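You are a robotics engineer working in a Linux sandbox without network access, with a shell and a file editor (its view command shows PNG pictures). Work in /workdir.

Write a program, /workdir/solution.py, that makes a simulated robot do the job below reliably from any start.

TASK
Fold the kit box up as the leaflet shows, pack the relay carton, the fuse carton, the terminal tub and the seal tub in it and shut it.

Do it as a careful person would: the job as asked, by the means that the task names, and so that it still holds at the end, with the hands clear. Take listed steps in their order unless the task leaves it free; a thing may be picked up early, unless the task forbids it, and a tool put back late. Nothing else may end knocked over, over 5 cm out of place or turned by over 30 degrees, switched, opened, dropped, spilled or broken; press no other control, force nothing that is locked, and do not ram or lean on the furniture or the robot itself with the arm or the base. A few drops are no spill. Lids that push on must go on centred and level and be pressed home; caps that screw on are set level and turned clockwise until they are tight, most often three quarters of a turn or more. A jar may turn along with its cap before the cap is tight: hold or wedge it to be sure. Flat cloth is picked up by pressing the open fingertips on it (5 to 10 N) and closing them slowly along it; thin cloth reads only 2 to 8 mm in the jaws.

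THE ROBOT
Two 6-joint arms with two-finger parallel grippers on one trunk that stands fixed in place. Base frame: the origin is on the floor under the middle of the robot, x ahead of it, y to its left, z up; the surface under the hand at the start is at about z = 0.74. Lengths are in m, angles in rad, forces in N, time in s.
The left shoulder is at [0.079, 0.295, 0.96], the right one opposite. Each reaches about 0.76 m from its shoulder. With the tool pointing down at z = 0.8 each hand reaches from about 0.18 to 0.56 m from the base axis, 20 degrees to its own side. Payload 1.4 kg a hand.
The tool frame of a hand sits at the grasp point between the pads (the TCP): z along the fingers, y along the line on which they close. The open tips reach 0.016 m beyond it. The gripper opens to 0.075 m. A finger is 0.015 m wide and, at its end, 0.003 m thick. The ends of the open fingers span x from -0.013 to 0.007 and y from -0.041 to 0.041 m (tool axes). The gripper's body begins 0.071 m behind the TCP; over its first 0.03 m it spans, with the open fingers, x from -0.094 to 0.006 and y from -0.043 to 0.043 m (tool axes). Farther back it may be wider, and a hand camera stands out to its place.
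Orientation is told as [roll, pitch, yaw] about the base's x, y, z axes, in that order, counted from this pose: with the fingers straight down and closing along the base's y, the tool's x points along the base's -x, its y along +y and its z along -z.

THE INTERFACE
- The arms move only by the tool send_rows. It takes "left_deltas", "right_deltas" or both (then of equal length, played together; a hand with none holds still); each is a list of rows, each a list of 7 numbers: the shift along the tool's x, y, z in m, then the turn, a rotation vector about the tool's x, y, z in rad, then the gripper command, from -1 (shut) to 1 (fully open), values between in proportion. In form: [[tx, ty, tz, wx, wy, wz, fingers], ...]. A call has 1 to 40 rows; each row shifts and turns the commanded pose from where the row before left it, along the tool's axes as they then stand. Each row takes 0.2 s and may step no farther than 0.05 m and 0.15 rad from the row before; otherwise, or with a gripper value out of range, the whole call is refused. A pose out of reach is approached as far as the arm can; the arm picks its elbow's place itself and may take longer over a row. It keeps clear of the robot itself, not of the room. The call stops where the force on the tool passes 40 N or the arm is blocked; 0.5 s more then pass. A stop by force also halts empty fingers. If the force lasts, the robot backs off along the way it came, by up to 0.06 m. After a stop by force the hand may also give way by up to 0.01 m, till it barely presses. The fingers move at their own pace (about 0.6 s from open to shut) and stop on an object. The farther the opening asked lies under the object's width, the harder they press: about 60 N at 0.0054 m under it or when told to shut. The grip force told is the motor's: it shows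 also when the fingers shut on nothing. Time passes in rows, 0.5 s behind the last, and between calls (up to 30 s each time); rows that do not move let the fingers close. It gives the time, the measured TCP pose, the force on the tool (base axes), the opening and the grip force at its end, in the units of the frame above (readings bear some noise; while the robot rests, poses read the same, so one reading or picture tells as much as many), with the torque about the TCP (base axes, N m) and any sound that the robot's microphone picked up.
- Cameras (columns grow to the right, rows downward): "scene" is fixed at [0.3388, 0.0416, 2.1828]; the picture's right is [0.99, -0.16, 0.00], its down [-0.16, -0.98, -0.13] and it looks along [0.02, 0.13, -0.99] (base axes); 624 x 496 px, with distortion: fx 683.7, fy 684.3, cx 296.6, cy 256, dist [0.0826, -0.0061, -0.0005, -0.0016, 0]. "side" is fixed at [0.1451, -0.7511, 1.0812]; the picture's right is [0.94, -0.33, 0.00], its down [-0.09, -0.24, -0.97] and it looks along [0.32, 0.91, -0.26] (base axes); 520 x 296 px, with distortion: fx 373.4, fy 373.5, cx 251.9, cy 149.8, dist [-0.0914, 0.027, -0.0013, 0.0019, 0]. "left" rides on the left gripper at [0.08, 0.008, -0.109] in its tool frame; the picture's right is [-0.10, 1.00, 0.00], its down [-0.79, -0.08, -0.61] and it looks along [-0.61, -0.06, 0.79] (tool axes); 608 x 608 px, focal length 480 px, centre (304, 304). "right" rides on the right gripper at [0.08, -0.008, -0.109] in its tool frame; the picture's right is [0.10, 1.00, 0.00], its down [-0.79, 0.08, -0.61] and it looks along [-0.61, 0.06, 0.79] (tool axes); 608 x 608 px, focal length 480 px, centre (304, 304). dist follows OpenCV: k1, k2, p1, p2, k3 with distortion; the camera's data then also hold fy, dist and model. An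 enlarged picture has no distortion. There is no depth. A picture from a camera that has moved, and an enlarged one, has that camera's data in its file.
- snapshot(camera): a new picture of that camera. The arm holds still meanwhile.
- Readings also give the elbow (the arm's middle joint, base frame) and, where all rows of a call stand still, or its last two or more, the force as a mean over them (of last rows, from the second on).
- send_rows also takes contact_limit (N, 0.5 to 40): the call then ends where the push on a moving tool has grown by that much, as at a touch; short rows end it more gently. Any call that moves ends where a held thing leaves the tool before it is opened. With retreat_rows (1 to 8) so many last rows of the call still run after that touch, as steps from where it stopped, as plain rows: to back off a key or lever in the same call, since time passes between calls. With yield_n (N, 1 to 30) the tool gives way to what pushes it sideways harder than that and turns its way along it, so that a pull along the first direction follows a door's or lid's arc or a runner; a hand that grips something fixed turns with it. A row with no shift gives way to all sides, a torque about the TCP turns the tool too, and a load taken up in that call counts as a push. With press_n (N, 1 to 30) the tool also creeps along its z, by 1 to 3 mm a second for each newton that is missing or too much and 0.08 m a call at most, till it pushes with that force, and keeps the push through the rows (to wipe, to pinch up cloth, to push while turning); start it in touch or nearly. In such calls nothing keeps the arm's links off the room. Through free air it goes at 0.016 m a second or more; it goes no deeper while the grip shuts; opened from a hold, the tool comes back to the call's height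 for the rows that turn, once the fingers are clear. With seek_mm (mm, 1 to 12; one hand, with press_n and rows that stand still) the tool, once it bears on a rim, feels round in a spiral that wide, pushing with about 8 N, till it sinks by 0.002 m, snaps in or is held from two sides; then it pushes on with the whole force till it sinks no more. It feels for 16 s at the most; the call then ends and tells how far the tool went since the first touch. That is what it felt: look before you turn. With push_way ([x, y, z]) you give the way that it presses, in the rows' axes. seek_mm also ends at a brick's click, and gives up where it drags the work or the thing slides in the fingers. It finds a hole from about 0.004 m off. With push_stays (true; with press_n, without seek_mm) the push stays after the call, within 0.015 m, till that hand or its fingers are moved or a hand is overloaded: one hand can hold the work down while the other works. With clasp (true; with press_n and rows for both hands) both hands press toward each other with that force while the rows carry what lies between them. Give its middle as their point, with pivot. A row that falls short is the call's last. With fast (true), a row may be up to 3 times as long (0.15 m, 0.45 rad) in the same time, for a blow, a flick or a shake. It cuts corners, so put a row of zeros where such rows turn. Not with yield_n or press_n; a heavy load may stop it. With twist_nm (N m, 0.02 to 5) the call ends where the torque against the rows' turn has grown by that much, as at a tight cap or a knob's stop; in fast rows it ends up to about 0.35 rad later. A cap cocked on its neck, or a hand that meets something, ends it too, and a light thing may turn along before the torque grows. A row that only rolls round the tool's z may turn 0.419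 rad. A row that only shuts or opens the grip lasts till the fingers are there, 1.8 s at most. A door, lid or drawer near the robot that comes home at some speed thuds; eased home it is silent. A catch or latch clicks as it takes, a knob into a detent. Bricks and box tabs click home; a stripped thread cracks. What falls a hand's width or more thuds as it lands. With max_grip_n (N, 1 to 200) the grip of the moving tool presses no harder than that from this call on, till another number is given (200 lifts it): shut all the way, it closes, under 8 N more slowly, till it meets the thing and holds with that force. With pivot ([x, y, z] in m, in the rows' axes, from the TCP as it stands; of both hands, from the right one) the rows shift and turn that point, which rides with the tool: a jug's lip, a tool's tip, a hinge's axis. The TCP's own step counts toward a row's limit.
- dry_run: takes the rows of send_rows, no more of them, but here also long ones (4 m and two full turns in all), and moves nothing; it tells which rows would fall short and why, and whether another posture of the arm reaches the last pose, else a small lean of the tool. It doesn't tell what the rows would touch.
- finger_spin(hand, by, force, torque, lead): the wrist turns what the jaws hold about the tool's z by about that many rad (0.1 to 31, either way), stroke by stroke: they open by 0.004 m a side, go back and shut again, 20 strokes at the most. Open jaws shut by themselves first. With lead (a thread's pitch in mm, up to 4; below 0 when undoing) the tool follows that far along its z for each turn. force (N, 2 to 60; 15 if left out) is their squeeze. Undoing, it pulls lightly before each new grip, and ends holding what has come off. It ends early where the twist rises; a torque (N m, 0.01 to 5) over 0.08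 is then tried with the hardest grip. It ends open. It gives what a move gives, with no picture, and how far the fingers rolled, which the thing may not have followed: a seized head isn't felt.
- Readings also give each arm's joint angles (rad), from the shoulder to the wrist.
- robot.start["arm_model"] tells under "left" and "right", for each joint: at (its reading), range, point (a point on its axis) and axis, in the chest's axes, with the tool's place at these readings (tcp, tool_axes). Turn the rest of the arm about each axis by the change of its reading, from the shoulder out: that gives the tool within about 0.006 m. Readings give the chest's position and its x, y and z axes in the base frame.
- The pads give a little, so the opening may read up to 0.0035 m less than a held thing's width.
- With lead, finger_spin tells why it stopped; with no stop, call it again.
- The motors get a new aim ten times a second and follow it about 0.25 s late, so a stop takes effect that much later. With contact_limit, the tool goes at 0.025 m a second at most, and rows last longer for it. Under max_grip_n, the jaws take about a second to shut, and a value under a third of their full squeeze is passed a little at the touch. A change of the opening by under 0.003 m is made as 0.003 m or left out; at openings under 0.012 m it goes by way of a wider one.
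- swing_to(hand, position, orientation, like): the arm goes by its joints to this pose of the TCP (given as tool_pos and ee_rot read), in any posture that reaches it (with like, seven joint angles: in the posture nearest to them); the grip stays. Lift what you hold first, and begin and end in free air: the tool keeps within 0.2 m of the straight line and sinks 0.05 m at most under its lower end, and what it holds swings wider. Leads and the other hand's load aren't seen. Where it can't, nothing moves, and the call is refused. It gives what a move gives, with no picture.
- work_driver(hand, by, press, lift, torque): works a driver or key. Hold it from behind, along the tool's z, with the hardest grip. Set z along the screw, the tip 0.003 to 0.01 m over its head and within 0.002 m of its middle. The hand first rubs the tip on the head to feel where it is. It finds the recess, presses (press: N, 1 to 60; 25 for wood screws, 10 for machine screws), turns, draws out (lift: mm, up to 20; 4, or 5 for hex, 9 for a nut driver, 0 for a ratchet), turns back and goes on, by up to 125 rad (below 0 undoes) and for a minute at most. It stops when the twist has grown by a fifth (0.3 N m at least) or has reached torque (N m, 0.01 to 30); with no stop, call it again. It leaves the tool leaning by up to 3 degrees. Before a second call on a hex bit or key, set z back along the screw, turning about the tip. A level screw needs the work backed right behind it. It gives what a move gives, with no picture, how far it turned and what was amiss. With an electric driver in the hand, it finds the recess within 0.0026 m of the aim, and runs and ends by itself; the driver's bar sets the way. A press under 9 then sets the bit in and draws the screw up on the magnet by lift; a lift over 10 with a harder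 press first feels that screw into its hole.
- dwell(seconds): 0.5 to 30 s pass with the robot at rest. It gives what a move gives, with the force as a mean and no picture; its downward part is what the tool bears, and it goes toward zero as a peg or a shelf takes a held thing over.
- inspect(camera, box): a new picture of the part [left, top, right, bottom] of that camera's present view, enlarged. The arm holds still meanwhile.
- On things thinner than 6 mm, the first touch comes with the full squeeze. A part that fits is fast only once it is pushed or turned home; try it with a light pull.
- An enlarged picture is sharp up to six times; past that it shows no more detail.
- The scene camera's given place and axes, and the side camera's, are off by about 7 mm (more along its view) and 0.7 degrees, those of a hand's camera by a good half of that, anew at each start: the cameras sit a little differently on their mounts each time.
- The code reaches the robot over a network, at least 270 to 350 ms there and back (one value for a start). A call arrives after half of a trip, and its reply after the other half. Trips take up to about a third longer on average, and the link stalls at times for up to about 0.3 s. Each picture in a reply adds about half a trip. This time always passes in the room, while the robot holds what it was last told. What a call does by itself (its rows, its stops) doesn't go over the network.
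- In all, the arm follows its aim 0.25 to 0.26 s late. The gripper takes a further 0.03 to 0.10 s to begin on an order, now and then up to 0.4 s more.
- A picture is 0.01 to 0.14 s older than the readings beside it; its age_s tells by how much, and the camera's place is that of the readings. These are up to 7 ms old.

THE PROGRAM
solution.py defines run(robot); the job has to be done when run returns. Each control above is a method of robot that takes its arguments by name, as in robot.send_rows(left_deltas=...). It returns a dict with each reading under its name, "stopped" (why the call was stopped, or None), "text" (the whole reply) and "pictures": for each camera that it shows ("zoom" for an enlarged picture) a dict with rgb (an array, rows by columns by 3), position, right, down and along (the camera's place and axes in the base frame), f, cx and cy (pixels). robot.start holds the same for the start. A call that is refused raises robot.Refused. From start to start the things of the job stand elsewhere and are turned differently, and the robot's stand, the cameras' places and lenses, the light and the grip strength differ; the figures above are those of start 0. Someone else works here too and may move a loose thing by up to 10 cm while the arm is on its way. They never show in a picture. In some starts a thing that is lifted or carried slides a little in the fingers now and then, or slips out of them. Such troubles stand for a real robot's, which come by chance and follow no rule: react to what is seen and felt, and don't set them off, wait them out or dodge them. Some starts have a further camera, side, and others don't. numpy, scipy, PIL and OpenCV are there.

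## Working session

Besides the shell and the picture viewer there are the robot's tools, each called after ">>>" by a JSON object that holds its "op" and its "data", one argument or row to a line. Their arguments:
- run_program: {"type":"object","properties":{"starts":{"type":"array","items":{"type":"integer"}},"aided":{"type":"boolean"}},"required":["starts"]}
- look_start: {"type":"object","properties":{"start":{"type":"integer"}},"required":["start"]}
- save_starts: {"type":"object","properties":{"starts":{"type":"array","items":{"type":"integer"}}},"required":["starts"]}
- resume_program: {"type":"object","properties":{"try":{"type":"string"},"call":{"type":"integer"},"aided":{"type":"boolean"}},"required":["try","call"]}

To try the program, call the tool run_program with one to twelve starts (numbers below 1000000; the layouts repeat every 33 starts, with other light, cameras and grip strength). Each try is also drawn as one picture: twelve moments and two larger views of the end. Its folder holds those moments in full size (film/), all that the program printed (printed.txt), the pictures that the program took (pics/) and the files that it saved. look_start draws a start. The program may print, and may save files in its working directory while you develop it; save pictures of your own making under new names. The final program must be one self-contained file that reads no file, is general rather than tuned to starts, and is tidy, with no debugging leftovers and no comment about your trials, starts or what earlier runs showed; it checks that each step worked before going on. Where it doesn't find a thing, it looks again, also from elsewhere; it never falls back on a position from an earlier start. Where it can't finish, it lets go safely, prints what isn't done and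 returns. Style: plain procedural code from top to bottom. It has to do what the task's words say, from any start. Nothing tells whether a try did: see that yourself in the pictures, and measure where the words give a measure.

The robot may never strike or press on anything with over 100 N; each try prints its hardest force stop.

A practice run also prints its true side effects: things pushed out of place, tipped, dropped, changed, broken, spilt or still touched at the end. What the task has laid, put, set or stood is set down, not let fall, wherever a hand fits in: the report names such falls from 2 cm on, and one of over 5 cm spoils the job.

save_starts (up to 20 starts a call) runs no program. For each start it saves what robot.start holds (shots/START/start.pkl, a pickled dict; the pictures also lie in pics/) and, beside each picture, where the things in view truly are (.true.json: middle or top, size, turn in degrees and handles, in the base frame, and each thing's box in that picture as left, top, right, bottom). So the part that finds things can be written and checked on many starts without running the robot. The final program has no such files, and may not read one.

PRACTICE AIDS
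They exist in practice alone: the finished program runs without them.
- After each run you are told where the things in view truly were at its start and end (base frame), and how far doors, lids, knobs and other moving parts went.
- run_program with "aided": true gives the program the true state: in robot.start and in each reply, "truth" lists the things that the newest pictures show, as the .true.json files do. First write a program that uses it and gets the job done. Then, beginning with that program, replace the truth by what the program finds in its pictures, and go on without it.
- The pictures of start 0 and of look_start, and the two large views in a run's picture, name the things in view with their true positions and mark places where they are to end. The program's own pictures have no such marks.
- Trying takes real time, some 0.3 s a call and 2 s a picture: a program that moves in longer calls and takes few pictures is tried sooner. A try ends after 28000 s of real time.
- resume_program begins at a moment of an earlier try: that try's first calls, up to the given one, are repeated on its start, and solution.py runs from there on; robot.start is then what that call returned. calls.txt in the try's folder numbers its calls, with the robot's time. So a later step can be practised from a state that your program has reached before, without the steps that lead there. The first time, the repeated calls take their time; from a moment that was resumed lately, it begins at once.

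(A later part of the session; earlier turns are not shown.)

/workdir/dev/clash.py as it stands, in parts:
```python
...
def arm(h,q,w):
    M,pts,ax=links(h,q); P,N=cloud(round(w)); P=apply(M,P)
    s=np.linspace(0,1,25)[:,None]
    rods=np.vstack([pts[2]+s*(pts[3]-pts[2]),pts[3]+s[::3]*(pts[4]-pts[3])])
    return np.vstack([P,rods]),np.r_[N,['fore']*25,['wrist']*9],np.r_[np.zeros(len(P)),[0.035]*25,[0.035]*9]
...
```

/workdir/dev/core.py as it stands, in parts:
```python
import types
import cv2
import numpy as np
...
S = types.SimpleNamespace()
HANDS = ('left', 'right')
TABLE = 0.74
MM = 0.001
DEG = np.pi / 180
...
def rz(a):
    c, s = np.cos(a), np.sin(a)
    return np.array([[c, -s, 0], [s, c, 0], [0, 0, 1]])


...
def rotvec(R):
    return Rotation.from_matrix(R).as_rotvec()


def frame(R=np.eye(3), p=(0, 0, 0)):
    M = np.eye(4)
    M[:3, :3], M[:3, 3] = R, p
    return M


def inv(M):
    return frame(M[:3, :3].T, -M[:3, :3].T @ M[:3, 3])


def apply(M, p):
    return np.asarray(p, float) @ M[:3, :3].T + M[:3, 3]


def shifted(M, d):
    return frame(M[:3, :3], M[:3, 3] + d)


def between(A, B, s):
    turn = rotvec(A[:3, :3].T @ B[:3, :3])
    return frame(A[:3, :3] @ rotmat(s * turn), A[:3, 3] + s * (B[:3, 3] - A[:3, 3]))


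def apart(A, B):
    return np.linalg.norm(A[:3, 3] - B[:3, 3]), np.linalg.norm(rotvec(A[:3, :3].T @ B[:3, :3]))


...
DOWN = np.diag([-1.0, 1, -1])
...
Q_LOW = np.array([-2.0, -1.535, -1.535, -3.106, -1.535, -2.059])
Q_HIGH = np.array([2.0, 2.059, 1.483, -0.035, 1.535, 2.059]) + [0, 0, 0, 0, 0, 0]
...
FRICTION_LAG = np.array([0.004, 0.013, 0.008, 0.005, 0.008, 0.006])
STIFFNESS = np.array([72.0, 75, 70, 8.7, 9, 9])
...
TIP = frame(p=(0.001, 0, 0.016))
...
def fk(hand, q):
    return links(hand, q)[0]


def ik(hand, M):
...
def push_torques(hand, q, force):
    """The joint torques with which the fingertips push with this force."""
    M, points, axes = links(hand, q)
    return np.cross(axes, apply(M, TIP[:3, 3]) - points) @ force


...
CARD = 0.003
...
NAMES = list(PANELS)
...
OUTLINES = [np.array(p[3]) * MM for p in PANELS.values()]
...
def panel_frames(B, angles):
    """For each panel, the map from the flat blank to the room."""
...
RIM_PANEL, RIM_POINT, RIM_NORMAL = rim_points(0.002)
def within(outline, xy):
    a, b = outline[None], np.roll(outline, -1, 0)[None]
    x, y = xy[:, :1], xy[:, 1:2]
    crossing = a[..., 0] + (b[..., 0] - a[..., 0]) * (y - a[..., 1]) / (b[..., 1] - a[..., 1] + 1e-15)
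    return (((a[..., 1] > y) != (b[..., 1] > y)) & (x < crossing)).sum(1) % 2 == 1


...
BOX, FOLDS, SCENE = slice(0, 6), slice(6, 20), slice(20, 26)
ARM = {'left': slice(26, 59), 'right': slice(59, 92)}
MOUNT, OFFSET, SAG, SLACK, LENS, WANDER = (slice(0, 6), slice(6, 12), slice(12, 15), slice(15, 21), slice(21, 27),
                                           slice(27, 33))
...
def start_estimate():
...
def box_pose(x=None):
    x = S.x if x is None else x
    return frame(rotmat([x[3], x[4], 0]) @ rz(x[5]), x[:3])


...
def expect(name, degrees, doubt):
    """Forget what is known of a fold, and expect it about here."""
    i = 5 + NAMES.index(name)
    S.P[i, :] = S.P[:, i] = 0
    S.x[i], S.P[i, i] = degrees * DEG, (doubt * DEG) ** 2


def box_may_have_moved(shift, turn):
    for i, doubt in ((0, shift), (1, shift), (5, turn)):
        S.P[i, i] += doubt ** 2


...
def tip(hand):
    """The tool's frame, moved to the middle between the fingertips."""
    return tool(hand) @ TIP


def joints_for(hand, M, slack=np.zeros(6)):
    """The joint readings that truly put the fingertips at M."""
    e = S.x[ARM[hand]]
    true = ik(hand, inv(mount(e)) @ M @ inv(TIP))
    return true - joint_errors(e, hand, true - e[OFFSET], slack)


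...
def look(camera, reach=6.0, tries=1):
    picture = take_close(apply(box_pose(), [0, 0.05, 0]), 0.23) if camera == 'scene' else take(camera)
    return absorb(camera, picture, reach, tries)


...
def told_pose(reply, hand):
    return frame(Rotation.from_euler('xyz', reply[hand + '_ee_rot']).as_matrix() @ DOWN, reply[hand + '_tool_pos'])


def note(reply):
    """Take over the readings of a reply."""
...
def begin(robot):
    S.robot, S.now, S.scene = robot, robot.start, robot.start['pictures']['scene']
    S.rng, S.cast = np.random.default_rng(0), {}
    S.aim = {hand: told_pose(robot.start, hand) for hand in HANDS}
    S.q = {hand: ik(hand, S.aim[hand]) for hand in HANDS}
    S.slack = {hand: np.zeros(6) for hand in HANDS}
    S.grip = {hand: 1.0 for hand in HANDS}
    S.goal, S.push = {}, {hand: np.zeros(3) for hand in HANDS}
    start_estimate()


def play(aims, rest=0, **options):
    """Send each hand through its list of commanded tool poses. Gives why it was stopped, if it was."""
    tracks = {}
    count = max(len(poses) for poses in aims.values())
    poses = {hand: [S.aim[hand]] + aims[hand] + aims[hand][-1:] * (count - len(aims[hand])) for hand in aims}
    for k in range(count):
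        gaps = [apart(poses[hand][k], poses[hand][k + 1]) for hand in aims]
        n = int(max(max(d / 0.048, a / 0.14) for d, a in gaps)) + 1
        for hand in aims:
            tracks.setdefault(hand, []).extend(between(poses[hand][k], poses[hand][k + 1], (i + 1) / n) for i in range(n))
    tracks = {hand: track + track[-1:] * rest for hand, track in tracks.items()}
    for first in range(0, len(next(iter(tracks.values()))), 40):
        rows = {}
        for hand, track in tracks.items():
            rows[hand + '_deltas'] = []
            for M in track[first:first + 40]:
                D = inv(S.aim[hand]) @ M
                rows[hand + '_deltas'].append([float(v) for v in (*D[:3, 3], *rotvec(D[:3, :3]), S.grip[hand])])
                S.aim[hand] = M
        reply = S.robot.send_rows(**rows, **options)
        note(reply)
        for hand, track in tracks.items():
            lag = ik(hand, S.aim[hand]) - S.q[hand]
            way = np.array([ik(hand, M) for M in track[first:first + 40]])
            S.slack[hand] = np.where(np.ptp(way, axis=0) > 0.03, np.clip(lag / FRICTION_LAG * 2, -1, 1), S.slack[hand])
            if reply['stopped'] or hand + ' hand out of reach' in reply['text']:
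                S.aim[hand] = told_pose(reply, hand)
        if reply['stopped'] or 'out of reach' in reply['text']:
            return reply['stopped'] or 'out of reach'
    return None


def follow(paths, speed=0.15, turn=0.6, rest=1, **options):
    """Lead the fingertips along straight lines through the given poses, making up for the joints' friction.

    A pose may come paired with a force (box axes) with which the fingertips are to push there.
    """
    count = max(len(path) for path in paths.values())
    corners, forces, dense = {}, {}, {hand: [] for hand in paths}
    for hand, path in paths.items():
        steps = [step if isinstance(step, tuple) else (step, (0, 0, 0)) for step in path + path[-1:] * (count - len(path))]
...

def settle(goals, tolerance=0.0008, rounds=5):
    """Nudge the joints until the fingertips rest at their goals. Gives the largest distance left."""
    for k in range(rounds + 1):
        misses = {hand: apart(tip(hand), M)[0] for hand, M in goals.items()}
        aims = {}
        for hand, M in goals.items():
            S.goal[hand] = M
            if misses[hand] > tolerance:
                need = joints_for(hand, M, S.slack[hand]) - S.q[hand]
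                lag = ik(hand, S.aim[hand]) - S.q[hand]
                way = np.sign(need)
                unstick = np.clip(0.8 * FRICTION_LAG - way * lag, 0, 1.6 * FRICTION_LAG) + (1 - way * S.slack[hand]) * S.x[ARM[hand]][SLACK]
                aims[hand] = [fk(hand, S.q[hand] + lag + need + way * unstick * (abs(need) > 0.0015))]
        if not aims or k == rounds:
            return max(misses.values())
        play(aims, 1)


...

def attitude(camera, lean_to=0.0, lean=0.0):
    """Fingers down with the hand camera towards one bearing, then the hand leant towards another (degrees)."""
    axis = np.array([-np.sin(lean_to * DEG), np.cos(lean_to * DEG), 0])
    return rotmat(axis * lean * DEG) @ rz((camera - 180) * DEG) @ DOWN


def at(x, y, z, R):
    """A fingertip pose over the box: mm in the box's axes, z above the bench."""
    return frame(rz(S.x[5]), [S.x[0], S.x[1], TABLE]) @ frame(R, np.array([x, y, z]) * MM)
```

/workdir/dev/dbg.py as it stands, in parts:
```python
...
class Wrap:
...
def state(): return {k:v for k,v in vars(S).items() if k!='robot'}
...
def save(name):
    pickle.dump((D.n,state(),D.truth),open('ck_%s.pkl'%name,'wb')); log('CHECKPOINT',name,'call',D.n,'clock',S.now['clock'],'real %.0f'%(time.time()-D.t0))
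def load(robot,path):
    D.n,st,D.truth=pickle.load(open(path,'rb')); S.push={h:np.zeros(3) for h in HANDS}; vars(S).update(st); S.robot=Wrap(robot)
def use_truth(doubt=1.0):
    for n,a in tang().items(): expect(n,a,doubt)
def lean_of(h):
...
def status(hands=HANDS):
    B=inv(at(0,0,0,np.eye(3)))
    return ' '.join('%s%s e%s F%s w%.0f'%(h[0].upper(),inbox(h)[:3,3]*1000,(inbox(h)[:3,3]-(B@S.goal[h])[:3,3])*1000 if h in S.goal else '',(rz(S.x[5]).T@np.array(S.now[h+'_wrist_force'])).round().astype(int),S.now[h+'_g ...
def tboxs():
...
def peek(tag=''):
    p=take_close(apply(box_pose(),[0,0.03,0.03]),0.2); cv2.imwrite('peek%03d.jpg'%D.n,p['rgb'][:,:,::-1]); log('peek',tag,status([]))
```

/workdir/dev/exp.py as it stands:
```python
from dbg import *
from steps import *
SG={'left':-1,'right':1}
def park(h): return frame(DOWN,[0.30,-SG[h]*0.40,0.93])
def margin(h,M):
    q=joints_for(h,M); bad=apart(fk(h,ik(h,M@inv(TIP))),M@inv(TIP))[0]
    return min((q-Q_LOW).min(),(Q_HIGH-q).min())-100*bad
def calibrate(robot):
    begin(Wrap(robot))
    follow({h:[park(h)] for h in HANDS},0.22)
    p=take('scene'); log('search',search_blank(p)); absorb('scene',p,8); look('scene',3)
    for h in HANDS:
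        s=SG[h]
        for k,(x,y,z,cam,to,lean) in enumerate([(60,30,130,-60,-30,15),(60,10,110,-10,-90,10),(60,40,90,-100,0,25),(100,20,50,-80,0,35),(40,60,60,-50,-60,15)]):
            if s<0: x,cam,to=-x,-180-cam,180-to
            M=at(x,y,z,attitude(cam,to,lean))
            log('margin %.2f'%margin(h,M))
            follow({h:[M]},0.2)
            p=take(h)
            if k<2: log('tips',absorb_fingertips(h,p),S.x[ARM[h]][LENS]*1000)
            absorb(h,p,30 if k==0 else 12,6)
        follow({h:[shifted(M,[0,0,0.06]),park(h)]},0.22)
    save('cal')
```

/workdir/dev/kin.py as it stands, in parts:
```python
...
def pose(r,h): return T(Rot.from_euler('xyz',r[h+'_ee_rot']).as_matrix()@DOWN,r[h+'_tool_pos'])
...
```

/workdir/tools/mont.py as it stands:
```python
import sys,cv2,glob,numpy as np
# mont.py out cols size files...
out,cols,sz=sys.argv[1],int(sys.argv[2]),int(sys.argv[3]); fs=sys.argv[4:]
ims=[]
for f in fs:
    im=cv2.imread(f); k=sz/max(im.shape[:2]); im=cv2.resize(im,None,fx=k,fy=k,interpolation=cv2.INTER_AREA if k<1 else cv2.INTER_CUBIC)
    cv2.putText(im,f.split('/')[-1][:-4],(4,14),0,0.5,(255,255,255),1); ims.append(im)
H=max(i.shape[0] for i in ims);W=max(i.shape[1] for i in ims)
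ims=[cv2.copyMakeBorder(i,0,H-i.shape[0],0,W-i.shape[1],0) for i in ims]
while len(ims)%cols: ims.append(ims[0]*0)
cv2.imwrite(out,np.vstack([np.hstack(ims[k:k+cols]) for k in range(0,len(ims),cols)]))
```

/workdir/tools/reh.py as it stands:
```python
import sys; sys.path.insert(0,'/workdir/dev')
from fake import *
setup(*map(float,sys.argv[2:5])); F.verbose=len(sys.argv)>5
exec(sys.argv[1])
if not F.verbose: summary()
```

View /workdir/view/a.jpg

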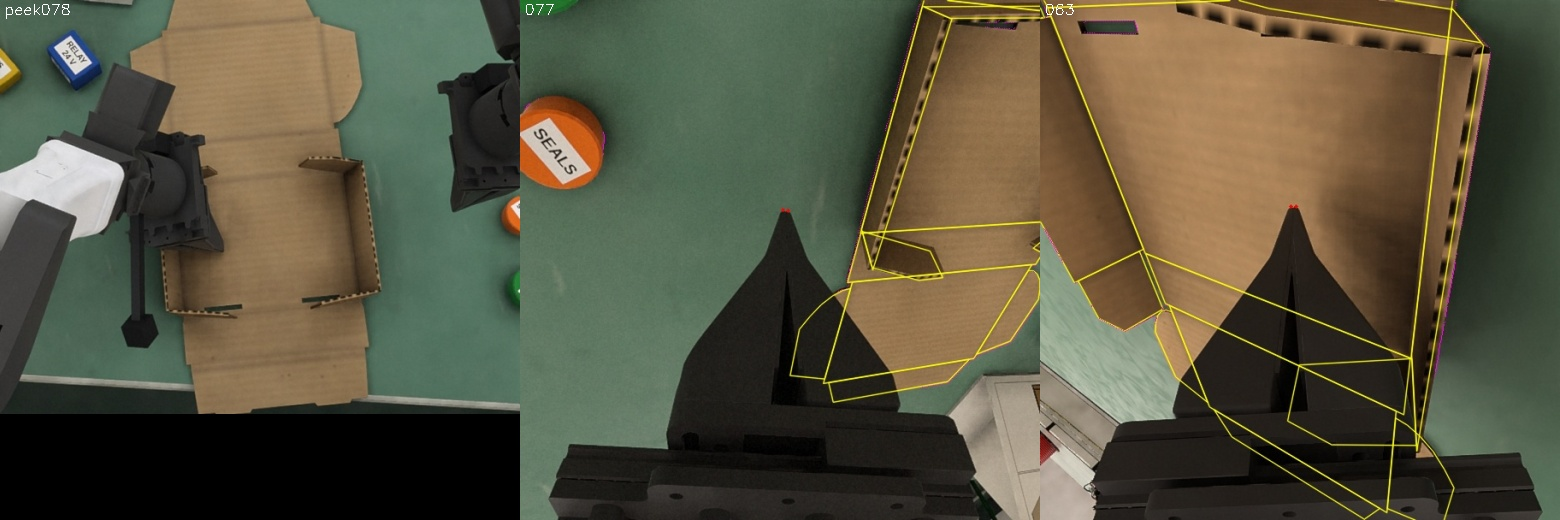

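```bash
cd /workdir && python3 - <<'E'
s=open('dev/core.py').read()
a=s.index('def play(aims'); b=s.index('def settle(')
s=s[:a]+'''def play(aims, rest=0, **options):
    """Send each hand through its list of (commanded tool pose, opening). Gives why it was stopped, if it was."""
    tracks = {hand: [] for hand in aims}
    count = max(len(steps) for steps in aims.values())
    steps = {hand: [(S.aim[hand], 0)] + aims[hand] + aims[hand][-1:] * (count - len(aims[hand])) for hand in aims}
    for k in range(count):
        gaps = [apart(steps[hand][k][0], steps[hand][k + 1][0]) for hand in aims]
        n = int(max(max(d / 0.048, a / 0.14) for d, a in gaps)) + 1
        for hand in aims:
            (A, _), (B, width) = steps[hand][k:k + 2]
            tracks[hand] += [(between(A, B, (i + 1) / n), width) for i in range(n)]
    tracks = {hand: track + track[-1:] * rest for hand, track in tracks.items()}
    for first in range(0, len(next(iter(tracks.values()))), 40):
        rows = {}
        for hand, track in tracks.items():
            rows[hand + '_deltas'] = []
            for M, width in track[first:first + 40]:
                D = inv(S.aim[hand]) @ M
                rows[hand + '_deltas'].append([float(v) for v in (*D[:3, 3], *rotvec(D[:3, :3]), width / 37.5 - 1)])
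                S.aim[hand], S.width[hand] = M, width
        reply = S.robot.send_rows(**rows, **options)
        note(reply)
        for hand, track in tracks.items():
            lag = ik(hand, S.aim[hand]) - S.q[hand]
            way = np.array([ik(hand, M) for M, _ in track[first:first + 40]])
            S.slack[hand] = np.where(np.ptp(way, axis=0) > 0.03, np.clip(lag / FRICTION_LAG * 2, -1, 1), S.slack[hand])
            if reply['stopped'] or hand + ' hand out of reach' in reply['text']:
                S.aim[hand] = told_pose(reply, hand)
        if reply['stopped'] or 'out of reach' in reply['text']:
            return reply['stopped'] or 'out of reach'
    return None


Step = collections.namedtuple('Step', 'pose width force', defaults=[np.zeros(3)])


def present(hand):
    return S.goal.get(hand, Step(tip(hand), S.width[hand]))


def follow(paths, speed=0.15, turn=0.6, rest=1, **options):
    """Lead the fingertips along straight lines through the given steps, making up for the joints' friction and give."""
    count = max(len(path) for path in paths.values())
    corners = {hand: [present(hand)] + path + path[-1:] * (count - len(path)) for hand, path in paths.items()}
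    dense = {hand: [] for hand in paths}
    for k in range(count):
        seconds = 0
        for A, B in (c[k:k + 2] for c in corners.values()):
            far, angle = apart(A.pose, B.pose)
            seconds = max(seconds, far / speed, angle / turn, np.linalg.norm(B.force - A.force) / 20,
                          abs(B.width - A.width) / 100)
        n = int(seconds / 0.2) + 1
        for hand, c in corners.items():
            A, B = c[k:k + 2]
            dense[hand] += [Step(between(A.pose, B.pose, s), A.width + s * (B.width - A.width), A.force + s * (B.force - A.force))
                            for s in np.arange(1, n + 1) / n]
    aims = {}
    for hand, path in dense.items():
        before, lead, aims[hand] = joints_for(hand, corners[hand][0].pose), S.slack[hand].copy(), []
        for step in path:
            q = joints_for(hand, step.pose)
            lead = np.clip(lead + (q - before) / 0.002, -1, 1)
            give = push_torques(hand, q, step.force) / STIFFNESS
            aims[hand].append((fk(hand, q + give + lead * (FRICTION_LAG + S.x[ARM[hand]][SLACK])), np.clip(step.width, 0, 75)))
            before = q
        S.goal[hand] = path[-1]
    stopped = play(aims, rest, **options)
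    if stopped:
        for hand in paths:
            del S.goal[hand]
    return stopped


'''+s[b:]
a=s.index('def settle('); b=s.index('def attitude(')
s=s[:a]+'''def settle(hands, tolerance=0.0008, rounds=5):
    """Nudge the joints until the fingertips rest at their goals. Gives the largest distance left."""
    for k in range(rounds + 1):
        misses = {hand: apart(tip(hand), present(hand).pose)[0] for hand in hands}
        aims = {}
        for hand in hands:
            if misses[hand] > tolerance:
                need = joints_for(hand, present(hand).pose, S.slack[hand]) - S.q[hand]
                lag = ik(hand, S.aim[hand]) - S.q[hand]
                way = np.sign(need)
                unstick = np.clip(0.8 * FRICTION_LAG - way * lag, 0, 1.6 * FRICTION_LAG) + (1 - way * S.slack[hand]) * S.x[ARM[hand]][SLACK]
                aims[hand] = [(fk(hand, S.q[hand] + lag + need + way * unstick * (abs(need) > 0.0015)), S.width[hand])]
        if not aims or k == rounds:
            return max(misses.values())
        play(aims, 1)


def set_grip(hand, width, **options):
    S.goal[hand] = present(hand)._replace(width=width)
    return play({hand: [(S.aim[hand], width)]}, **options)


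'''+s[b:]
s=s.replace("import types\n","import collections\nimport types\n")
s=s.replace("""    S.grip = {hand: 1.0 for hand in HANDS}
    S.goal, S.push = {}, {hand: np.zeros(3) for hand in HANDS}
""","""    S.goal, S.width = {}, {hand: 75 for hand in HANDS}
""")
open('dev/core.py','w').write(s)

s=open('dev/dbg.py').read()
s=s.replace("S.push={h:np.zeros(3) for h in HANDS}; vars(S).update(st); S.robot=Wrap(robot)","""vars(S).update(st); S.robot=Wrap(robot)
    if 'grip' in st and 'width' not in st:
        S.width={h:(g+1)*37.5 for h,g in S.grip.items()}; S.goal={h:Step(M,S.width[h],st.get('push',{}).get(h,np.zeros(3))) for h,M in S.goal.items()}""")
s=s.replace("(B@S.goal[h])","(B@S.goal[h].pose)")
open('dev/dbg.py','w').write(s)

s=open('dev/exp.py').read()
s=s.replace("def park(h): return frame(DOWN,[0.30,-SG[h]*0.40,0.93])","def park(h): return Step(frame(DOWN,[0.30,-SG[h]*0.40,0.93]),75)")
s=s.replace("follow({h:[M]},0.2)","follow({h:[Step(M,75)]},0.2)").replace("[shifted(M,[0,0,0.06]),park(h)]","[Step(shifted(M,[0,0,0.06]),75),park(h)]")
open('dev/exp.py','w').write(s)
E
cat > dev/steps.py <<'E'
import core
from core import *

SIGN = {'left': -1, 'right': 1}
OTHER = {'left': 'right', 'right': 'left'}
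UP = np.array([0, 0, 1.0])


def sin(degrees):
    return np.sin(degrees * DEG)


def cos(degrees):
    return np.cos(degrees * DEG)


def step(hand, place, stance, width=0, pad=None, force=(0, 0, 0)):
    """A step in the box's axes (mm, degrees, N) as told for the right hand; the left hand's is its mirror image.

    With pad (a bearing), the place is not the middle between the tips but the tip of the finger on that side.
    """
    R = attitude(*stance)
    aside = 0 if pad is None else np.sign(R[:, 1] @ [cos(pad), sin(pad), 0]) * width / 2
    place = np.array(place) - aside * R[:, 1]
    mirror = np.diag([SIGN[hand], 1, 1])
    return Step(at(*mirror @ place, mirror @ R @ np.diag([1, SIGN[hand], 1])), width, rz(S.x[5]) @ mirror @ force)


def wait(seconds):
    note(S.robot.dwell(seconds=seconds))


def hold_floor(hand, x, y, press=16, stance=(-90, 0, 33)):
    follow({hand: [step(hand, (x, y, z), stance) for z in (85, 18)]})
    look(hand)
    follow({hand: [step(hand, (x, y, 3), stance, force=(0, 0, -f)) for f in (0, press)]}, 0.04)


def lift_hand(hand, z=85):
    M, width, _ = present(hand)
    follow({hand: [Step(M, width), Step(shifted(M, UP * max(TABLE + z * MM - M[2, 3], 0)), width)]})


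def stand_by(hand):
    lift_hand(hand)
    follow({hand: [step(hand, (170, 0, 85), (-90, 0, 15))]})


def edge_point(radius, angle, bite, lean):
    """Distance out and height of a fingertip whose pad bears on the edge of a flap (mm)."""
    slope = min(lean, 90 - angle)
    return (radius * cos(angle) + 1.5 * sin(angle) - bite * sin(slope),
            1.5 + radius * sin(angle) - 1.5 * cos(angle) - bite * cos(slope))


def prise_side(hand):
    def P(x, z, force=(0, 0, 0), lean=10):
        return step(hand, (x, 0, z), (-90, 0, lean), 50, 0, force)
    follow({hand: [P(140, 60), P(138, 9)]})
    look(hand)
    path = [P(137, 0, (0, 0, -2)), P(129, 0, (-3, 0, -2)), P(129, 0, (-12, 0, -1))]
    path += [P(86.5 + 43 * cos(angle), 43 * sin(angle), (-12, 0, 2)) for angle in range(0, 36, 5)]
    follow({hand: path}, 0.025)
    follow({hand: [P(124, 24), P(138, 18), P(138, 3, lean=25)]}, 0.05)


def push_side(hand, first=10, last=128):
    path = []
    for angle in np.linspace(first, last, 12):
        lean = np.interp(angle, (20, 90), (25, 15))
        out, z = edge_point(43, angle, 10, lean)
        rise = min(lean, 90 - angle)
        push = np.interp(angle, (first, first + 15, 70), (0, 5, 3)) / sin(angle + rise)
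        path.append(step(hand, (86.5 + out, 0, max(z, 2)), (-90, 0, lean), 50, 0, (-push * cos(rise), 0, push * sin(rise))))
    follow({hand: path}, 0.035)
    wait(10)
    follow({hand: [step(hand, (x, 0, z), (-90, 0, 15), 50, 0) for x, z in ((85, 36), (108, 36), (112, 70))]}, 0.06)
    expect(hand[0] + 'side', 72, 6)


def turn_ear(hand, end, last=132):
    """Swing the front (end -1) or back (end 1) ear inward."""
    def P(angle, z=22, push=0):
        c, s = cos(angle), sin(angle)
        stance = (min(90 - angle, 45), 10, 18) if end < 0 else (-90, -40, 20)
        return step(hand, (90 - 36 * s + 6 * c, end * (63.2 + 36 * c + 6 * s), z), stance, force=(-push * c, -push * end * s, 0))
    follow({hand: [P(-25, 80), P(-25)]})
    look(hand)
    follow({hand: [P(angle, push=1) for angle in np.linspace(0, last, 10)]}, 0.04)
    wait(10)
    follow({hand: [P(last - 30), P(last - 60), P(last - 65, 80)]}, 0.06)
    expect(hand[0] + ('fe' if end < 0 else 'be'), 82, 8)


def walls_and_ears():
    hold_floor('left', 45, 0)
    prise_side('right')
    push_side('right')
    stand_by('left')
    hold_floor('right', 45, 0)
    prise_side('left')
    push_side('left')
    turn_ear('left', 1)
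    turn_ear('left', -1)
    stand_by('left')
    stand_by('right')
    hold_floor('left', 45, 0)
    turn_ear('right', 1)
    turn_ear('right', -1)


def stance2(camera, sideways, back):
    """A stance from a lean to the hand's own side and a lean toward the front of the box."""
    return camera, np.arctan2(-back, sideways) / DEG, np.hypot(sideways, back)


def prise_front(hand):
    def P(y, z, force=(0, 0, 0)):
        return step(hand, (8, y, z), (0, -90, 12), 36, -90, force)
    follow({hand: [P(-168, 85), P(-166, 9)]})
    look(hand)
    path = [P(-164, 0, (0, 0, -2)), P(-156, 0, (0, 3, -2)), P(-156, 0, (0, 10, -1))]
    path += [P(-66.5 - 89.5 * cos(1.3 * a), 89.5 * sin(1.3 * a), (0, np.interp(a, (15, 35), (10, 5)), 2)) for a in range(0, 36, 5)]
    follow({hand: path}, 0.03)
    follow({hand: [P(-142, 55), P(-170, 45), P(-172, 20)]}, 0.06)


def roll_point(front, top, inner, bite, lean):
    """Where a fingertip bears on the outside of the inner wall near its edge, and the slope of that contact."""
    angles = np.cumsum([front, top, inner])
    slope = min(lean, 90 - angles[2])
    y = -66.5 - cos(angles) @ [43, 6.9, 39.8] - 1.5 * sin(angles[2]) + bite * sin(slope)
    z = 1.5 + sin(angles) @ [43, 6.9, 39.8] - 1.5 * cos(angles[2]) - bite * cos(slope)
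    return y, z, slope


ROLL = [  # front, top, inner, lean, opening, push
    (8, 0, 0, 25, 0, 0), (16, 4, 3, 25, 0, 5), (28, 7, 6, 25, 0, 4), (42, 7, 6, 25, 0, 3), (58, 6, 5, 22, 0, 2.5),
    (75, 6, 5, 18, 14, 2.5), (92, 8, 7, 12, 24, 3), (96, 20, 14, 8, 32, 7), (96, 42, 10, 4, 36, 5), (95, 66, 9, 0, 36, 5),
    (94, 88, 10, 0, 36, 6)]


def roll_front(hand, first=0, last=99):
    path = []
    for front, top, inner, lean, width, push in ROLL[first:last]:
        y, z, slope = roll_point(front, top, inner, 13, lean - 10)
        path.append(step(hand, (15, y - 3 * max(cos(slope), 0), max(z, 3)), stance2(0, 15, lean), width, 90,
                         (0, push * cos(slope), push * sin(slope))))
    follow({hand: path}, 0.04)
E
cat > dev/fake.py <<'E'
"""offline rehearsal: replaces follow/look by geometric checks"""
import sys,core,clash
from core import *
np.set_printoptions(precision=0,suppress=True,linewidth=190)
F=types.SimpleNamespace(rows=[],verbose=True,gaps=True,ignore=set())
def setup(x=0.41,y=0.0,yaw=-90):
    start_estimate(); S.x[26:]=0; S.x[0],S.x[1],S.x[5]=x,y,yaw*DEG
    S.goal={'left':Step(frame(DOWN,[.3,.4,.9]),75),'right':Step(frame(DOWN,[.3,-.4,.9]),75)}; S.width={h:75 for h in HANDS}
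    S.slack={h:np.zeros(6) for h in HANDS}; F.rows=[]
    S.robot=types.SimpleNamespace(dwell=lambda **k:{}); S.now={h+'_gripper_width':0.003 for h in HANDS}
def card_gap(A,N,skip=()):
    Fr=panel_frames(box_pose(),S.x[FOLDS]); best=(9,'','')
    for i,o in enumerate(OUTLINES):
        if NAMES[i] in skip or (abs(Fr[i][2,2])>0.999 and apply(Fr[i],[*o[0],0])[2]<TABLE+.005): continue
        L=apply(inv(Fr[i]),A); k=np.nonzero((abs(L[:,2])<0.05)&(L[:,:2]>o.min(0)-.05).all(1)&(L[:,:2]<o.max(0)+.05).all(1))[0]
        if not len(k): continue
        L=L[k]; d=np.where(within(o,L[:,:2]),abs(L[:,2]),cKDTree(RIM_POINT[RIM_PANEL==i]).query(L)[0])-CARD/2; j=d.argmin(); best=min(best,(d[j],N[k[j]],NAMES[i]))
    return best
def follow(paths,speed=0,turn=0,rest=1,**o):
    n=max(map(len,paths.values())); jm=(9,);gp=(9,);mx=(9,);mz=(9,);cg=(9,'','',0)
    for k in range(n):
        new={h:p[min(k,len(p)-1)] for h,p in paths.items()}
        far=max(apart(S.goal[h].pose,v.pose)[0] for h,v in new.items())
        for s in ((0.33,.66,1) if far>0.04 else (1,)):
            M={h:between(S.goal[h].pose,new[h].pose,s) if h in new else S.goal[h].pose for h in HANDS}; q={h:ik(h,M[h]@inv(TIP)) for h in HANDS}
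            W={h:S.goal[h].width+s*(new[h].width-S.goal[h].width) if h in new else S.goal[h].width for h in HANDS}
            for h in new:
                bad=apart(fk(h,q[h]),M[h]@inv(TIP))[0]; qq=q[h]+push_torques(h,q[h],new[h].force)/STIFFNESS
                m=np.minimum(qq-Q_LOW,Q_HIGH-qq); m[2]=min(m[2],qq[2]+1.33-0.25); jm=min(jm,(m.min()-bad*10,h[0]+str(m.argmin()+1),k))
                if F.gaps:
                    A,N,r=clash.arm(h,q[h],W[h]); i=(A[:,0]-r+9*(A[:,2]>1.0)+9*(abs(A[:,1])>0.2)).argmin(); mx=min(mx,(A[i,0]-r[i],N[i]))
                    i=(A[:,2]+9*(N=='finger')).argmin(); mz=min(mz,(A[i,2]-TABLE,N[i]))
                    cg=min(cg,(*card_gap(A,N,F.ignore),k))
            if F.gaps: gp=min(gp,(*clash.gap(q['left'],W['left'],q['right'],W['right']),k))
        for h in new: S.goal[h]=new[h]
    name=sys._getframe(1).f_code.co_name; F.rows.append((name,jm,gp,mx,mz,cg))
    if F.verbose: line(name+' '+'+'.join(h[0] for h in paths),jm,gp,mx,mz,cg)
def line(name,jm,gp,mx,mz,cg):
    print('%-14s j %.2f %s@%d'%(name,*jm),*(['gap %.0f %s/%s@%d'%(gp[0]*1000,*gp[1:]),'x %.0f %s'%(mx[0]*1000,mx[1]),'z %.0f %s'%(mz[0]*1000,mz[1]),'card %.0f %s/%s@%d'%(cg[0]*1000,*cg[1:]) if cg[0]<0.03 else ''] if F.gaps else []))
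def summary():
    out={}
    for name,*r in F.rows: out[name]=[min(a,b) for a,b in zip(r,out.get(name,r))]
    for name,r in out.items(): line(name,*r)
def folds(**k):
    for n,a in k.items(): expect(n,a,1)
def ears(): folds(rside=72,lside=72,rfe=82,lfe=82,rbe=82,lbe=82)
def tray(): folds(rside=90,lside=90,rfe=90,lfe=90,rbe=82,lbe=82,front=90,top=90,inner=90)
core.follow=follow; core.look=lambda *a,**k:True; core.settle=lambda *a,**k:0; core.tip=lambda h:S.goal[h].pose; core.note=lambda r:None
def set_grip(h,w,**k): S.goal[h]=S.goal[h]._replace(width=w)
core.set_grip=set_grip
import steps
from steps import *
E
python3 tools/reh.py "ears(); hold_floor('left',25,15,20,(-90,25,33)); prise_front('right'); roll_front('right')" 0.393 0.037 -81 v;  python3 tools/reh.py "ears(); hold_floor('left',25,15,20,(-90,25,33)); prise_front('right'); roll_front('right')" 0.43 -0.05 -90 v
```

```text
hold_floor l   j 0.48 l4@0 gap 407 body/finger@0 x 240 cam z 44 body card -1 finger/lbe@1
hold_floor l   j 0.89 l4@0 gap 428 body/finger@0 x 320 cam z 29 body card -1 finger/lbe@0
prise_front r  j 0.63 r4@0 gap 61 cam/finger@1 x 163 motor z 86 body 
prise_front r  j 0.83 r1@0 gap 31 cam/finger@10 x 166 motor z 77 body 
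prise_front r  j 0.81 r1@2 gap 40 cam/finger@0 x 158 motor z 97 body 
roll_front r   j 0.69 r3@0 gap 15 cam/finger@10 x 115 fore z 57 body card 18 finger/rfe@10
hold_floor l   j -0.00 l3@0 gap 322 body/finger@0 x 257 cam z 44 body card -1 finger/lbe@1
hold_floor l   j 0.15 l3@0 gap 348 body/finger@0 x 329 fore z 29 body card -1 finger/lbe@0
prise_front r  j 0.63 r4@0 gap 61 cam/finger@1 x 205 wrist z 86 body 
prise_front r  j 0.98 r3@0 gap 31 cam/finger@10 x 206 fore z 77 body 
prise_front r  j 0.94 r4@0 gap 40 cam/finger@0 x 199 wrist z 97 body 
roll_front r   j 0.54 r3@0 gap 15 cam/finger@10 x 140 fore z 57 body card 18 finger/rfe@10
```

```bash
cd /workdir && cat tools/probes.py; python3 - <<'E'
import sys,pickle,re; sys.path.insert(0,'dev')
from core import *
import clash
out=pickle.load(open('runs/019_start24/probes.pkl','rb'))
print(out[175][3][:400])
free=[];hit=[]
for L,Ps,g,t in out[170:]:
    m=re.search(r'row[s]? (\d+)',t)
    body='body' in t
    k=int(m.group(1))-3 if m else 39
    if k<1: continue
    A,N,r=clash.arm('right',ik('right',Ps[min(k,39)-1]),(g[1]+1)*37.5); free.append(np.c_[A[:,0]-r,A[:,1:]])
free=np.vstack(free)
print('min free x by z (rows) and y (cols)')
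ys=np.arange(-0.3,0.16,0.05)
print('     ',' '.join('%5.2f'%y for y in ys))
for z in np.arange(0.74,1.25,0.04):
    print('%.2f '%z,' '.join('%5.0f'%(1000*min(free[(abs(free[:,2]-z)<0.02)&(abs(free[:,1]-y)<0.025),0],default=0)) for y in ys))
E
```

```text
import sys,glob,pickle,re,collections; sys.path.insert(0,'/workdir/dev')
from clash import *
np.set_printoptions(precision=0,suppress=True,linewidth=170)
o=pickle.load(open(glob.glob('runs/*/probes.pkl')[-1],'rb')); by=collections.defaultdict(list); free=[]
for i,(L,Ps,g,t) in enumerate(o):
    m=re.search(r'right hand would fall short: row (\d+).*?\(row \d+: ([^;]*);',t)
    if 'left hand would' in t: continue
    k=int(m.group(1))-2 if m else 38
    if k<1: continue
    P=Ps[k]; w=(g+1)*37.5
    if i<170:
        d=gap(ik('left',L),w[0],ik('right',P),w[1])
        if m and 'other arm' in m.group(2): by[tuple(sorted(d[1:]))].append(d[0]*1000)
        elif not m: free.append(d[0]*1000)
        else: print(i,m.group(2))
    else:
        A,N,r=arm('right',ik('right',P),w[1]); j=(A[:,0]-r+9*(N=='fore')+9*(A[:,2]>1.0)).argmin()
        by[('BODY' if m and 'body' in m.group(2) else 'ok',N[j])].append('%.0f/%.0f/%.0f'%(1000*(A[j,0]-r[j]),1000*A[j,1],1000*A[j,2]))
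for k,v in by.items(): print(k,len(v),np.sort(v) if not isinstance(v[0],str) else ' '.join(sorted(v)))
print('free',np.sort(free))
right hand would fall short: row 19, 20, 21, 22, 23, 24, 25, 26, 27, 28, 29, 30, 31, 32, 33, 34, 35, 36, 37, 38, 39, 40 (row 19: the arm would meet the robot's body; short by 0.005 m and 0.0 rad; no clear posture reaches the last pose from here)
min free x by z (rows) and y (cols)
      -0.30 -0.25 -0.20 -0.15 -0.10 -0.05 -0.00  0.05  0.10  0.15
0.74      0   223   167   158   161   164   196   262     0     0
0.78    198   176   168   166   170   162   168   190     0     0
0.82    167   166   156   154   164   156   158   159   196     0
0.86    145   100    90    59    50    92   115   110   174     0
0.90    105    94    85    42    35    88    77    75    84     0
0.94    113    99    82    53    54    44    37    37    62     0
0.98     97    84    78    60    73    45    40    46    58   135
1.02     88    68    69    61    66    70    56    42    96     0
1.06    167    55    50    69    68    64    32    25   185     0
1.10     17    37    55    59    90    57    41    33   187     0
1.14     -3   -50    48    59    47    37    39   152     0     0
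1.18    -76   -65   -81    31    34    36   133     0     0     0
1.22     -0    32    29    74     0     0     0     0     0     0
```

```bash
cd /workdir && python3 tools/probes.py | grep -E "BODY|'ok'" | cut -c1-900; python3 - <<'E'
import sys,pickle,re; sys.path.insert(0,'dev')
from core import *
import clash
out=pickle.load(open('runs/019_start24/probes.pkl','rb'))
free=[]
for L,Ps,g,t in out[170:]:
    m=re.search(r'right hand would fall short: row (\d+)',t)
    k=int(m.group(1))-3 if m else 38
    if k<1: continue
    A,N,r=clash.arm('right',ik('right',Ps[k]),(g[1]+1)*37.5); free.append(np.c_[A[:,0]-r,A[:,1:]][(N!='fore')])
free=np.vstack(free)
ys=np.arange(-0.3,0.16,0.05)
print('     ',' '.join('%5.2f'%y for y in ys))
for z in np.arange(0.74,1.15,0.04):
    print('%.2f '%z,' '.join('%5.0f'%(1000*min(free[(abs(free[:,2]-z)<0.02)&(abs(free[:,1]-y)<0.025),0],default=0)) for y in ys))
E
python3 tools/mont.py view/a.jpg 2 780 runs/020_start24/film/$(ls runs/020_start24/film | tail -1) runs/020_start24/film/$(ls runs/020_start24/film | tail -2 | head -1); ls runs/020_start24/film
```

```text
('ok', np.str_('cam')) 7 101/-179/1000 102/-184/1000 107/-181/998 109/-201/869 132/-287/937 70/-143/998 73/-94/981
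('BODY', np.str_('cam')) 44 106/-262/952 109/31/996 112/-84/876 115/-183/888 116/-125/930 116/-171/876 116/-270/896 116/8/944 117/-149/919 118/-291/899 119/-140/904 119/-91/877 120/-85/884 126/-106/863 129/-61/1000 137/-356/883 142/-179/845 143/-253/894 144/-309/853 147/-194/988 148/-221/860 152/-339/799 153/-52/870 155/-171/834 158/-361/918 164/-202/897 169/-230/848 25/-112/900 27/-12/955 43/-152/956 44/-110/930 54/22/977 58/48/990 67/-106/966 72/-218/998 75/-203/890 75/-62/968 78/-57/914 79/-62/962 82/-217/897 84/-329/1000 92/-66/965 94/-71/873 96/43/898
('BODY', np.str_('body')) 6 120/-64/929 134/-288/992 171/42/834 177/-126/816 181/-98/859 68/-25/945
('BODY', np.str_('finger')) 11 121/-162/945 125/-106/941 127/-76/922 151/-169/845 152/-164/829 152/-38/760 160/-123/799 183/-208/759 190/-150/813 64/-129/905 89/-17/912
('BODY', np.str_('wrist')) 2 134/-77/999 138/-192/916
('ok', np.str_('body')) 7 131/-61/958 132/-122/947 138/-5/942 140/-171/978 142/-54/976 70/-134/994 94/-152/952
('ok', np.str_('finger')) 7 114/-59/986 115/-121/974 116/74/981 162/-81/977 37/54/937 44/-38/960 59/36/929
('BODY', np.str_('motor')) 6 100/-0/938 102/37/974 117/-180/998 147/24/961 67/-52/996 72/43/997
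      -0.30 -0.25 -0.20 -0.15 -0.10 -0.05 -0.00  0.05  0.10  0.15
0.74      0   218   166   158   156   159   191   257     0     0
0.78    193   176   166   161   165   157   163   185     0     0
0.82    162   161   151   149   159   151   153   154   191     0
0.86    140    95    85    54    45    87   110   105   169     0
0.90    100    89    80    37    30    83    77    75    79     0
0.94    108    99    77    48    49    44    32    37    62     0
0.98     92    79    73    55    71    45    35    46    58   135
1.02     83    63    69    61    66    67    51    42    96     0
1.06    162    55    50    67    68    62    32    25   185     0
1.10    159    45    55    74   100    68    41    33   187     0
1.14    165     0    73   173   161    82    40   156     0     0
00_43s.png
01_58s.png
02_65s.png
03_86s.png
04_100s.png
05_119s.png
06_130s.png
07_149s.png
08_177s.png
09_206s.png
10_221s.png
11_244s.png
```

View /workdir/view/a.jpg

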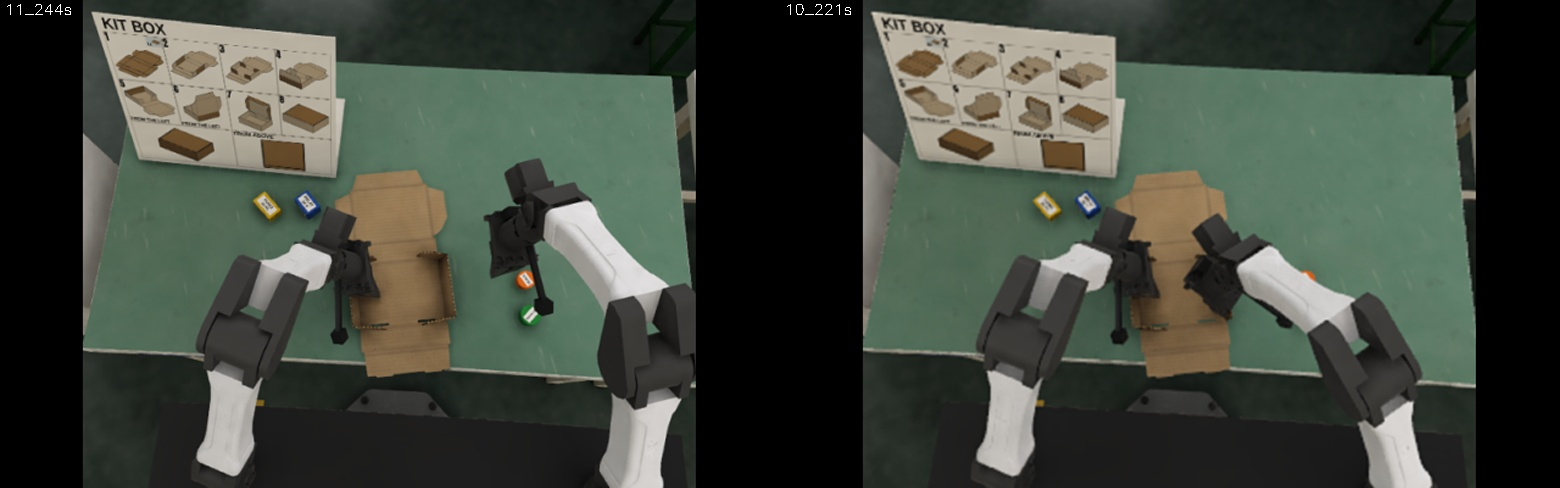

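```bash
cd /workdir && sed -i 's/9\*(A\[:,2\]>1.0)+9\*(abs(A\[:,1\])>0.2)/9*(A[:,2]-r>0.885)/' dev/fake.py
cat > tools/holder.py <<'E'
import sys; sys.path.insert(0,'/workdir/dev')
from fake import *
import fake,steps
from scipy.optimize import differential_evolution
def record(code):
    rec=[]; old=steps.follow
    def f(paths,*a,**k):
        for h,p in paths.items(): rec.extend((h,s) for s in p); S.goal[h]=p[-1]
    steps.follow=f; exec(code,vars(steps)|vars(fake)); steps.follow=old; return rec
def best_holder(code,poses,hand,bounds,state=ears,z=3,skip=(),extra=lambda v:0,width=0):
    trees=[]
    for p in poses:
        setup(*p); state(); pts=[];rods=[]
        for h,s in record(code):
            A,N,r=clash.arm(h,ik(h,s.pose@inv(TIP)),s.width); pts.append(A[r==0][::3]); rods.append(A[r>0])
        trees.append((cKDTree(np.vstack(pts)),cKDTree(np.vstack(rods))))
    def terms(v):
        out=[]
        for p,(t,tr) in zip(poses,trees):
            setup(*p); state(); s=step(hand,(v[0],v[1],z),stance2(*v[2:5]),width); q=ik(hand,s.pose@inv(TIP))
            m=np.minimum(q-Q_LOW,Q_HIGH-q); m[2]=min(m[2],q[2]+1.08)
            A,N,r=clash.arm(hand,q,width); A,N,r=A[::3],N[::3],r[::3]
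            g=min((t.query(A,distance_upper_bound=.12)[0]-r).min(),(tr.query(A,distance_upper_bound=.15)[0]-r).min()-.035,.1)
            out.append((g*1000,m.min(),min(card_gap(A,N,skip)[0],.05)*1000,(A[N!='finger',2].min()-TABLE)*1000))
        return np.min(out,0)
    def cost(v):
        g,m,c,zz=terms(v); return -min((g-35)/10,(m-.1)/.1,(c-5)/4,(zz-15)/10)+extra(v)
    r=differential_evolution(cost,bounds,popsize=6,maxiter=25,seed=0,polish=False)
    print(r.x,np.array2string(terms(r.x),precision=2))
if __name__=='__main__': exec(sys.argv[1])
E
time python3 tools/holder.py "
P=[(0.43,0,-90),(0.40,0.05,-85)]
best_holder('prise_front(\"right\")',P,'left',[(0,15),(-10,20),(-130,20),(10,45),(-20,20)])
best_holder('roll_front(\"right\")',P,'left',[(20,50),(0,30),(-130,20),(10,45),(-20,20)])
"
```

```text
[ 15.  15. -35.  35.   0.] [67.42  1.   18.1  48.22]
[ 49.  16. -18.  31. -19.] [31.67  0.38  3.95 51.67]
real	2m9.684s
user	2m9.126s
sys	0m0.696s
```

```bash
cd /workdir && sed -i 's/step(hand, (15, y - 3/step(hand, (26, y - 3/; s/stance2(0, 15, lean), width, 90/stance2(0, 22, lean), width, 90/' dev/steps.py && python3 tools/reh.py "ears(); hold_floor('left',15,12,22,stance2(-35,35,0)); prise_front('right'); hold_floor('left',42,15,22,stance2(-25,35,-8)); roll_front('right')" 0.393 0.037 -81 v
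```

```text
hold_floor l   j 0.64 l4@0 gap 351 body/finger@0 x 308 cam z 62 cam card 29 body/lside@1
hold_floor l   j 1.04 l5@0 gap 366 body/finger@0 x 308 cam z 47 cam card 17 body/lside@0
prise_front r  j 0.63 r4@0 gap 85 cam/finger@1 x 164 finger z 86 body 
prise_front r  j 0.83 r1@0 gap 69 body/finger@10 x 168 finger z 77 body 
prise_front r  j 0.81 r1@2 gap 78 body/finger@0 x 160 finger z 97 body 
hold_floor l   j 0.90 l4@0 gap 98 cam/finger@0 x 316 cam z 61 cam card 18 finger/lside@1
hold_floor l   j 0.94 l5@0 gap 112 body/finger@0 x 334 cam z 46 cam card 6 finger/lside@0
roll_front r   j 0.53 r3@0 gap 25 body/finger@10 x 133 wrist z 54 body card 7 finger/rfe@10
```

```bash
cd /workdir && cat >> dev/steps.py <<'E'


def shove(hand, x, y, yaw, press=8):
    """Press the open fingertips on the floor of the box and slide it to a place on the bench."""
    def P(z, push=0):
        return step(hand, (0, 0, z), (-45, 0, 0), 75, force=(0, 0, -push))
    follow({hand: [P(85), P(15)]})
    look(hand)
    follow({hand: [P(3), P(3, press)]}, 0.04)
    S.x[0], S.x[1], S.x[5] = x, y, yaw
    follow({hand: [P(3, press)]}, 0.04, 0.3)
    lift_hand(hand)
    box_may_have_moved(0.01, 0.1)
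    look(hand, 20, 4)
E
cat > solution.py <<'E'
import sys; sys.path.insert(0,'/workdir/dev')
from exp import *
def run(robot):
    load(robot,'/workdir/runs/020_start24/ck_ears.pkl')
    use_truth(3)
    stand_by('left')
    shove('right',0.425,0.0,-90*DEG)
    stand_by('right'); look('scene',6)
    hold_floor('left',15,12,22,stance2(-35,35,0))
    save('held')
    prise_front('right'); peek()
E
```

```text
(no output)
```

>>> {"op": "resume_program", "data": {
  "try": "020_start24",
  "call": 78,
  "aided": true
}}

```text
start 24: the program ran to its end; ended at 285 s after 19 calls; force stops 0; side effects: kit box is still touched; kit box inner is still touched; picture: runs/021_start24/film.png
truly, at the start (base frame, m): kit box middle [0.393, 0.037, 0.741], turned -81.0 degrees; relay carton middle [0.569, 0.239, 0.755], turned -139.0 degrees; kit box inside top [0.395, 0.038, 0.743], turned -81.0 degrees; fuse carton middle [0.562, 0.323, 0.75], turned -135.0 degrees; terminal tub middle [0.363, -0.221, 0.753], turned -41.0 degrees; seal tub middle [0.435, -0.215, 0.751], turned 36.0 degrees; kit box right front ear middle [0.321, -0.084, 0.741], turned to -0.0 degrees (shut 90.0, open 0.0); kit box right side middle [0.411, -0.069, 0.741], turned to 0.0 degrees (shut 90.0, open 0.0); kit box front wall middle [0.306, 0.023, 0.741], turned to -0.0 degrees (shut 90.0, open 0.0); kit box wall top middle [0.281, 0.019, 0.741], turned to -0.0 degrees (shut 90.0, open 0.0); kit box inner wall middle [0.257, 0.015, 0.741], turned to -0.0 degrees (shut 90.0, open 0.0); kit box right back ear middle [0.497, -0.055, 0.741], turned to 0.0 degrees (shut 90.0, open 0.0); kit box back wall middle [0.48, 0.052, 0.741], turned to -0.0 degrees (shut 90.0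, open 0.0); kit box left front ear middle [0.286, 0.129, 0.741], turned to -0.0 degrees (shut 90.0, open 0.0); kit box left side middle [0.375, 0.144, 0.741], turned to 0.0 degrees (shut 90.0, open 0.0); kit box right lid wing middle [0.581, -0.031, 0.741], turned to 0.0 degrees (shut 90.0, open 0.0)
truly, at the end (base frame, m): kit box middle [0.397, 0.034, 0.741], turned -81.0 degrees; relay carton middle [0.569, 0.239, 0.755], turned -139.0 degrees; kit box inside top [0.399, 0.034, 0.743], turned -81.0 degrees; fuse carton middle [0.562, 0.323, 0.75], turned -135.0 degrees; terminal tub middle [0.363, -0.221, 0.753], turned -41.0 degrees; seal tub middle [0.435, -0.215, 0.751], turned 36.0 degrees; kit box inner wall middle [0.265, 0.013, 0.764], turned to 0.4 degrees (shut 90.0, open 0.0); kit box wall top middle [0.287, 0.017, 0.755], turned to 5.0 degrees (shut 90.0, open 0.0); kit box left side middle [0.382, 0.127, 0.762], turned to 67.8 degrees (shut 90.0, open 0.0); kit box left back ear middle [0.452, 0.115, 0.77], turned to 81.1 degrees (shut 90.0, open 0.0); kit box front wall middle [0.311, 0.02, 0.748], turned to 16.3 degrees (shut 90.0, open 0.0); kit box back wall middle [0.484, 0.047, 0.741], turned to 0.0 degrees (shut 90.0, open 0.0); kit box left front ear middle [0.319, 0.092, 0.771], turned to 80.1 degrees (shut 90.0, open 0.0); kit box right front ear middle [0.342, -0.045, 0.771], turned to 82.5 degrees (shut 90.0, open 0.0); kit box right back ear middle [0.481, -0.028, 0.769], turned to 64.7 degrees (shut 90.0, open 0.0); kit box right side middle [0.411, -0.06, 0.762], turned to 68.8 degrees (shut 90.0, open 0.0)
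truly, parts that move: kit box right front ear turns from 90 (shut) to 0 (open) degrees: -0 at the start, -0 to 141.3 on the way, 82.5 at the end; kit box right side turns from 90 (shut) to 0 (open) degrees: 0 at the start, 0 to 124.5 on the way, 68.8 at the end; kit box front wall turns from 90 (shut) to 0 (open) degrees: -0 at the start, -0 to 51.6 on the way, 16.3 at the end; kit box wall top turns from 90 (shut) to 0 (open) degrees: -0 at the start, -0 to 14.1 on the way, 5 at the end; kit box inner wall turns from 90 (shut) to 0 (open) degrees: -0 at the start, -0 to 7.3 on the way, 0.4 at the end; kit box right back ear turns from 90 (shut) to 0 (open) degrees: 0 at the start, 0 to 148.3 on the way, 64.7 at the end; kit box back wall turns from 90 (shut) to 0 (open) degrees: -0 at the start, -0 to -0 on the way, 0 at the end; kit box left front ear turns from 90 (shut) to 0 (open) degrees: -0 at the start, -0 to 136.4 on the way, 80.1 at the end
```

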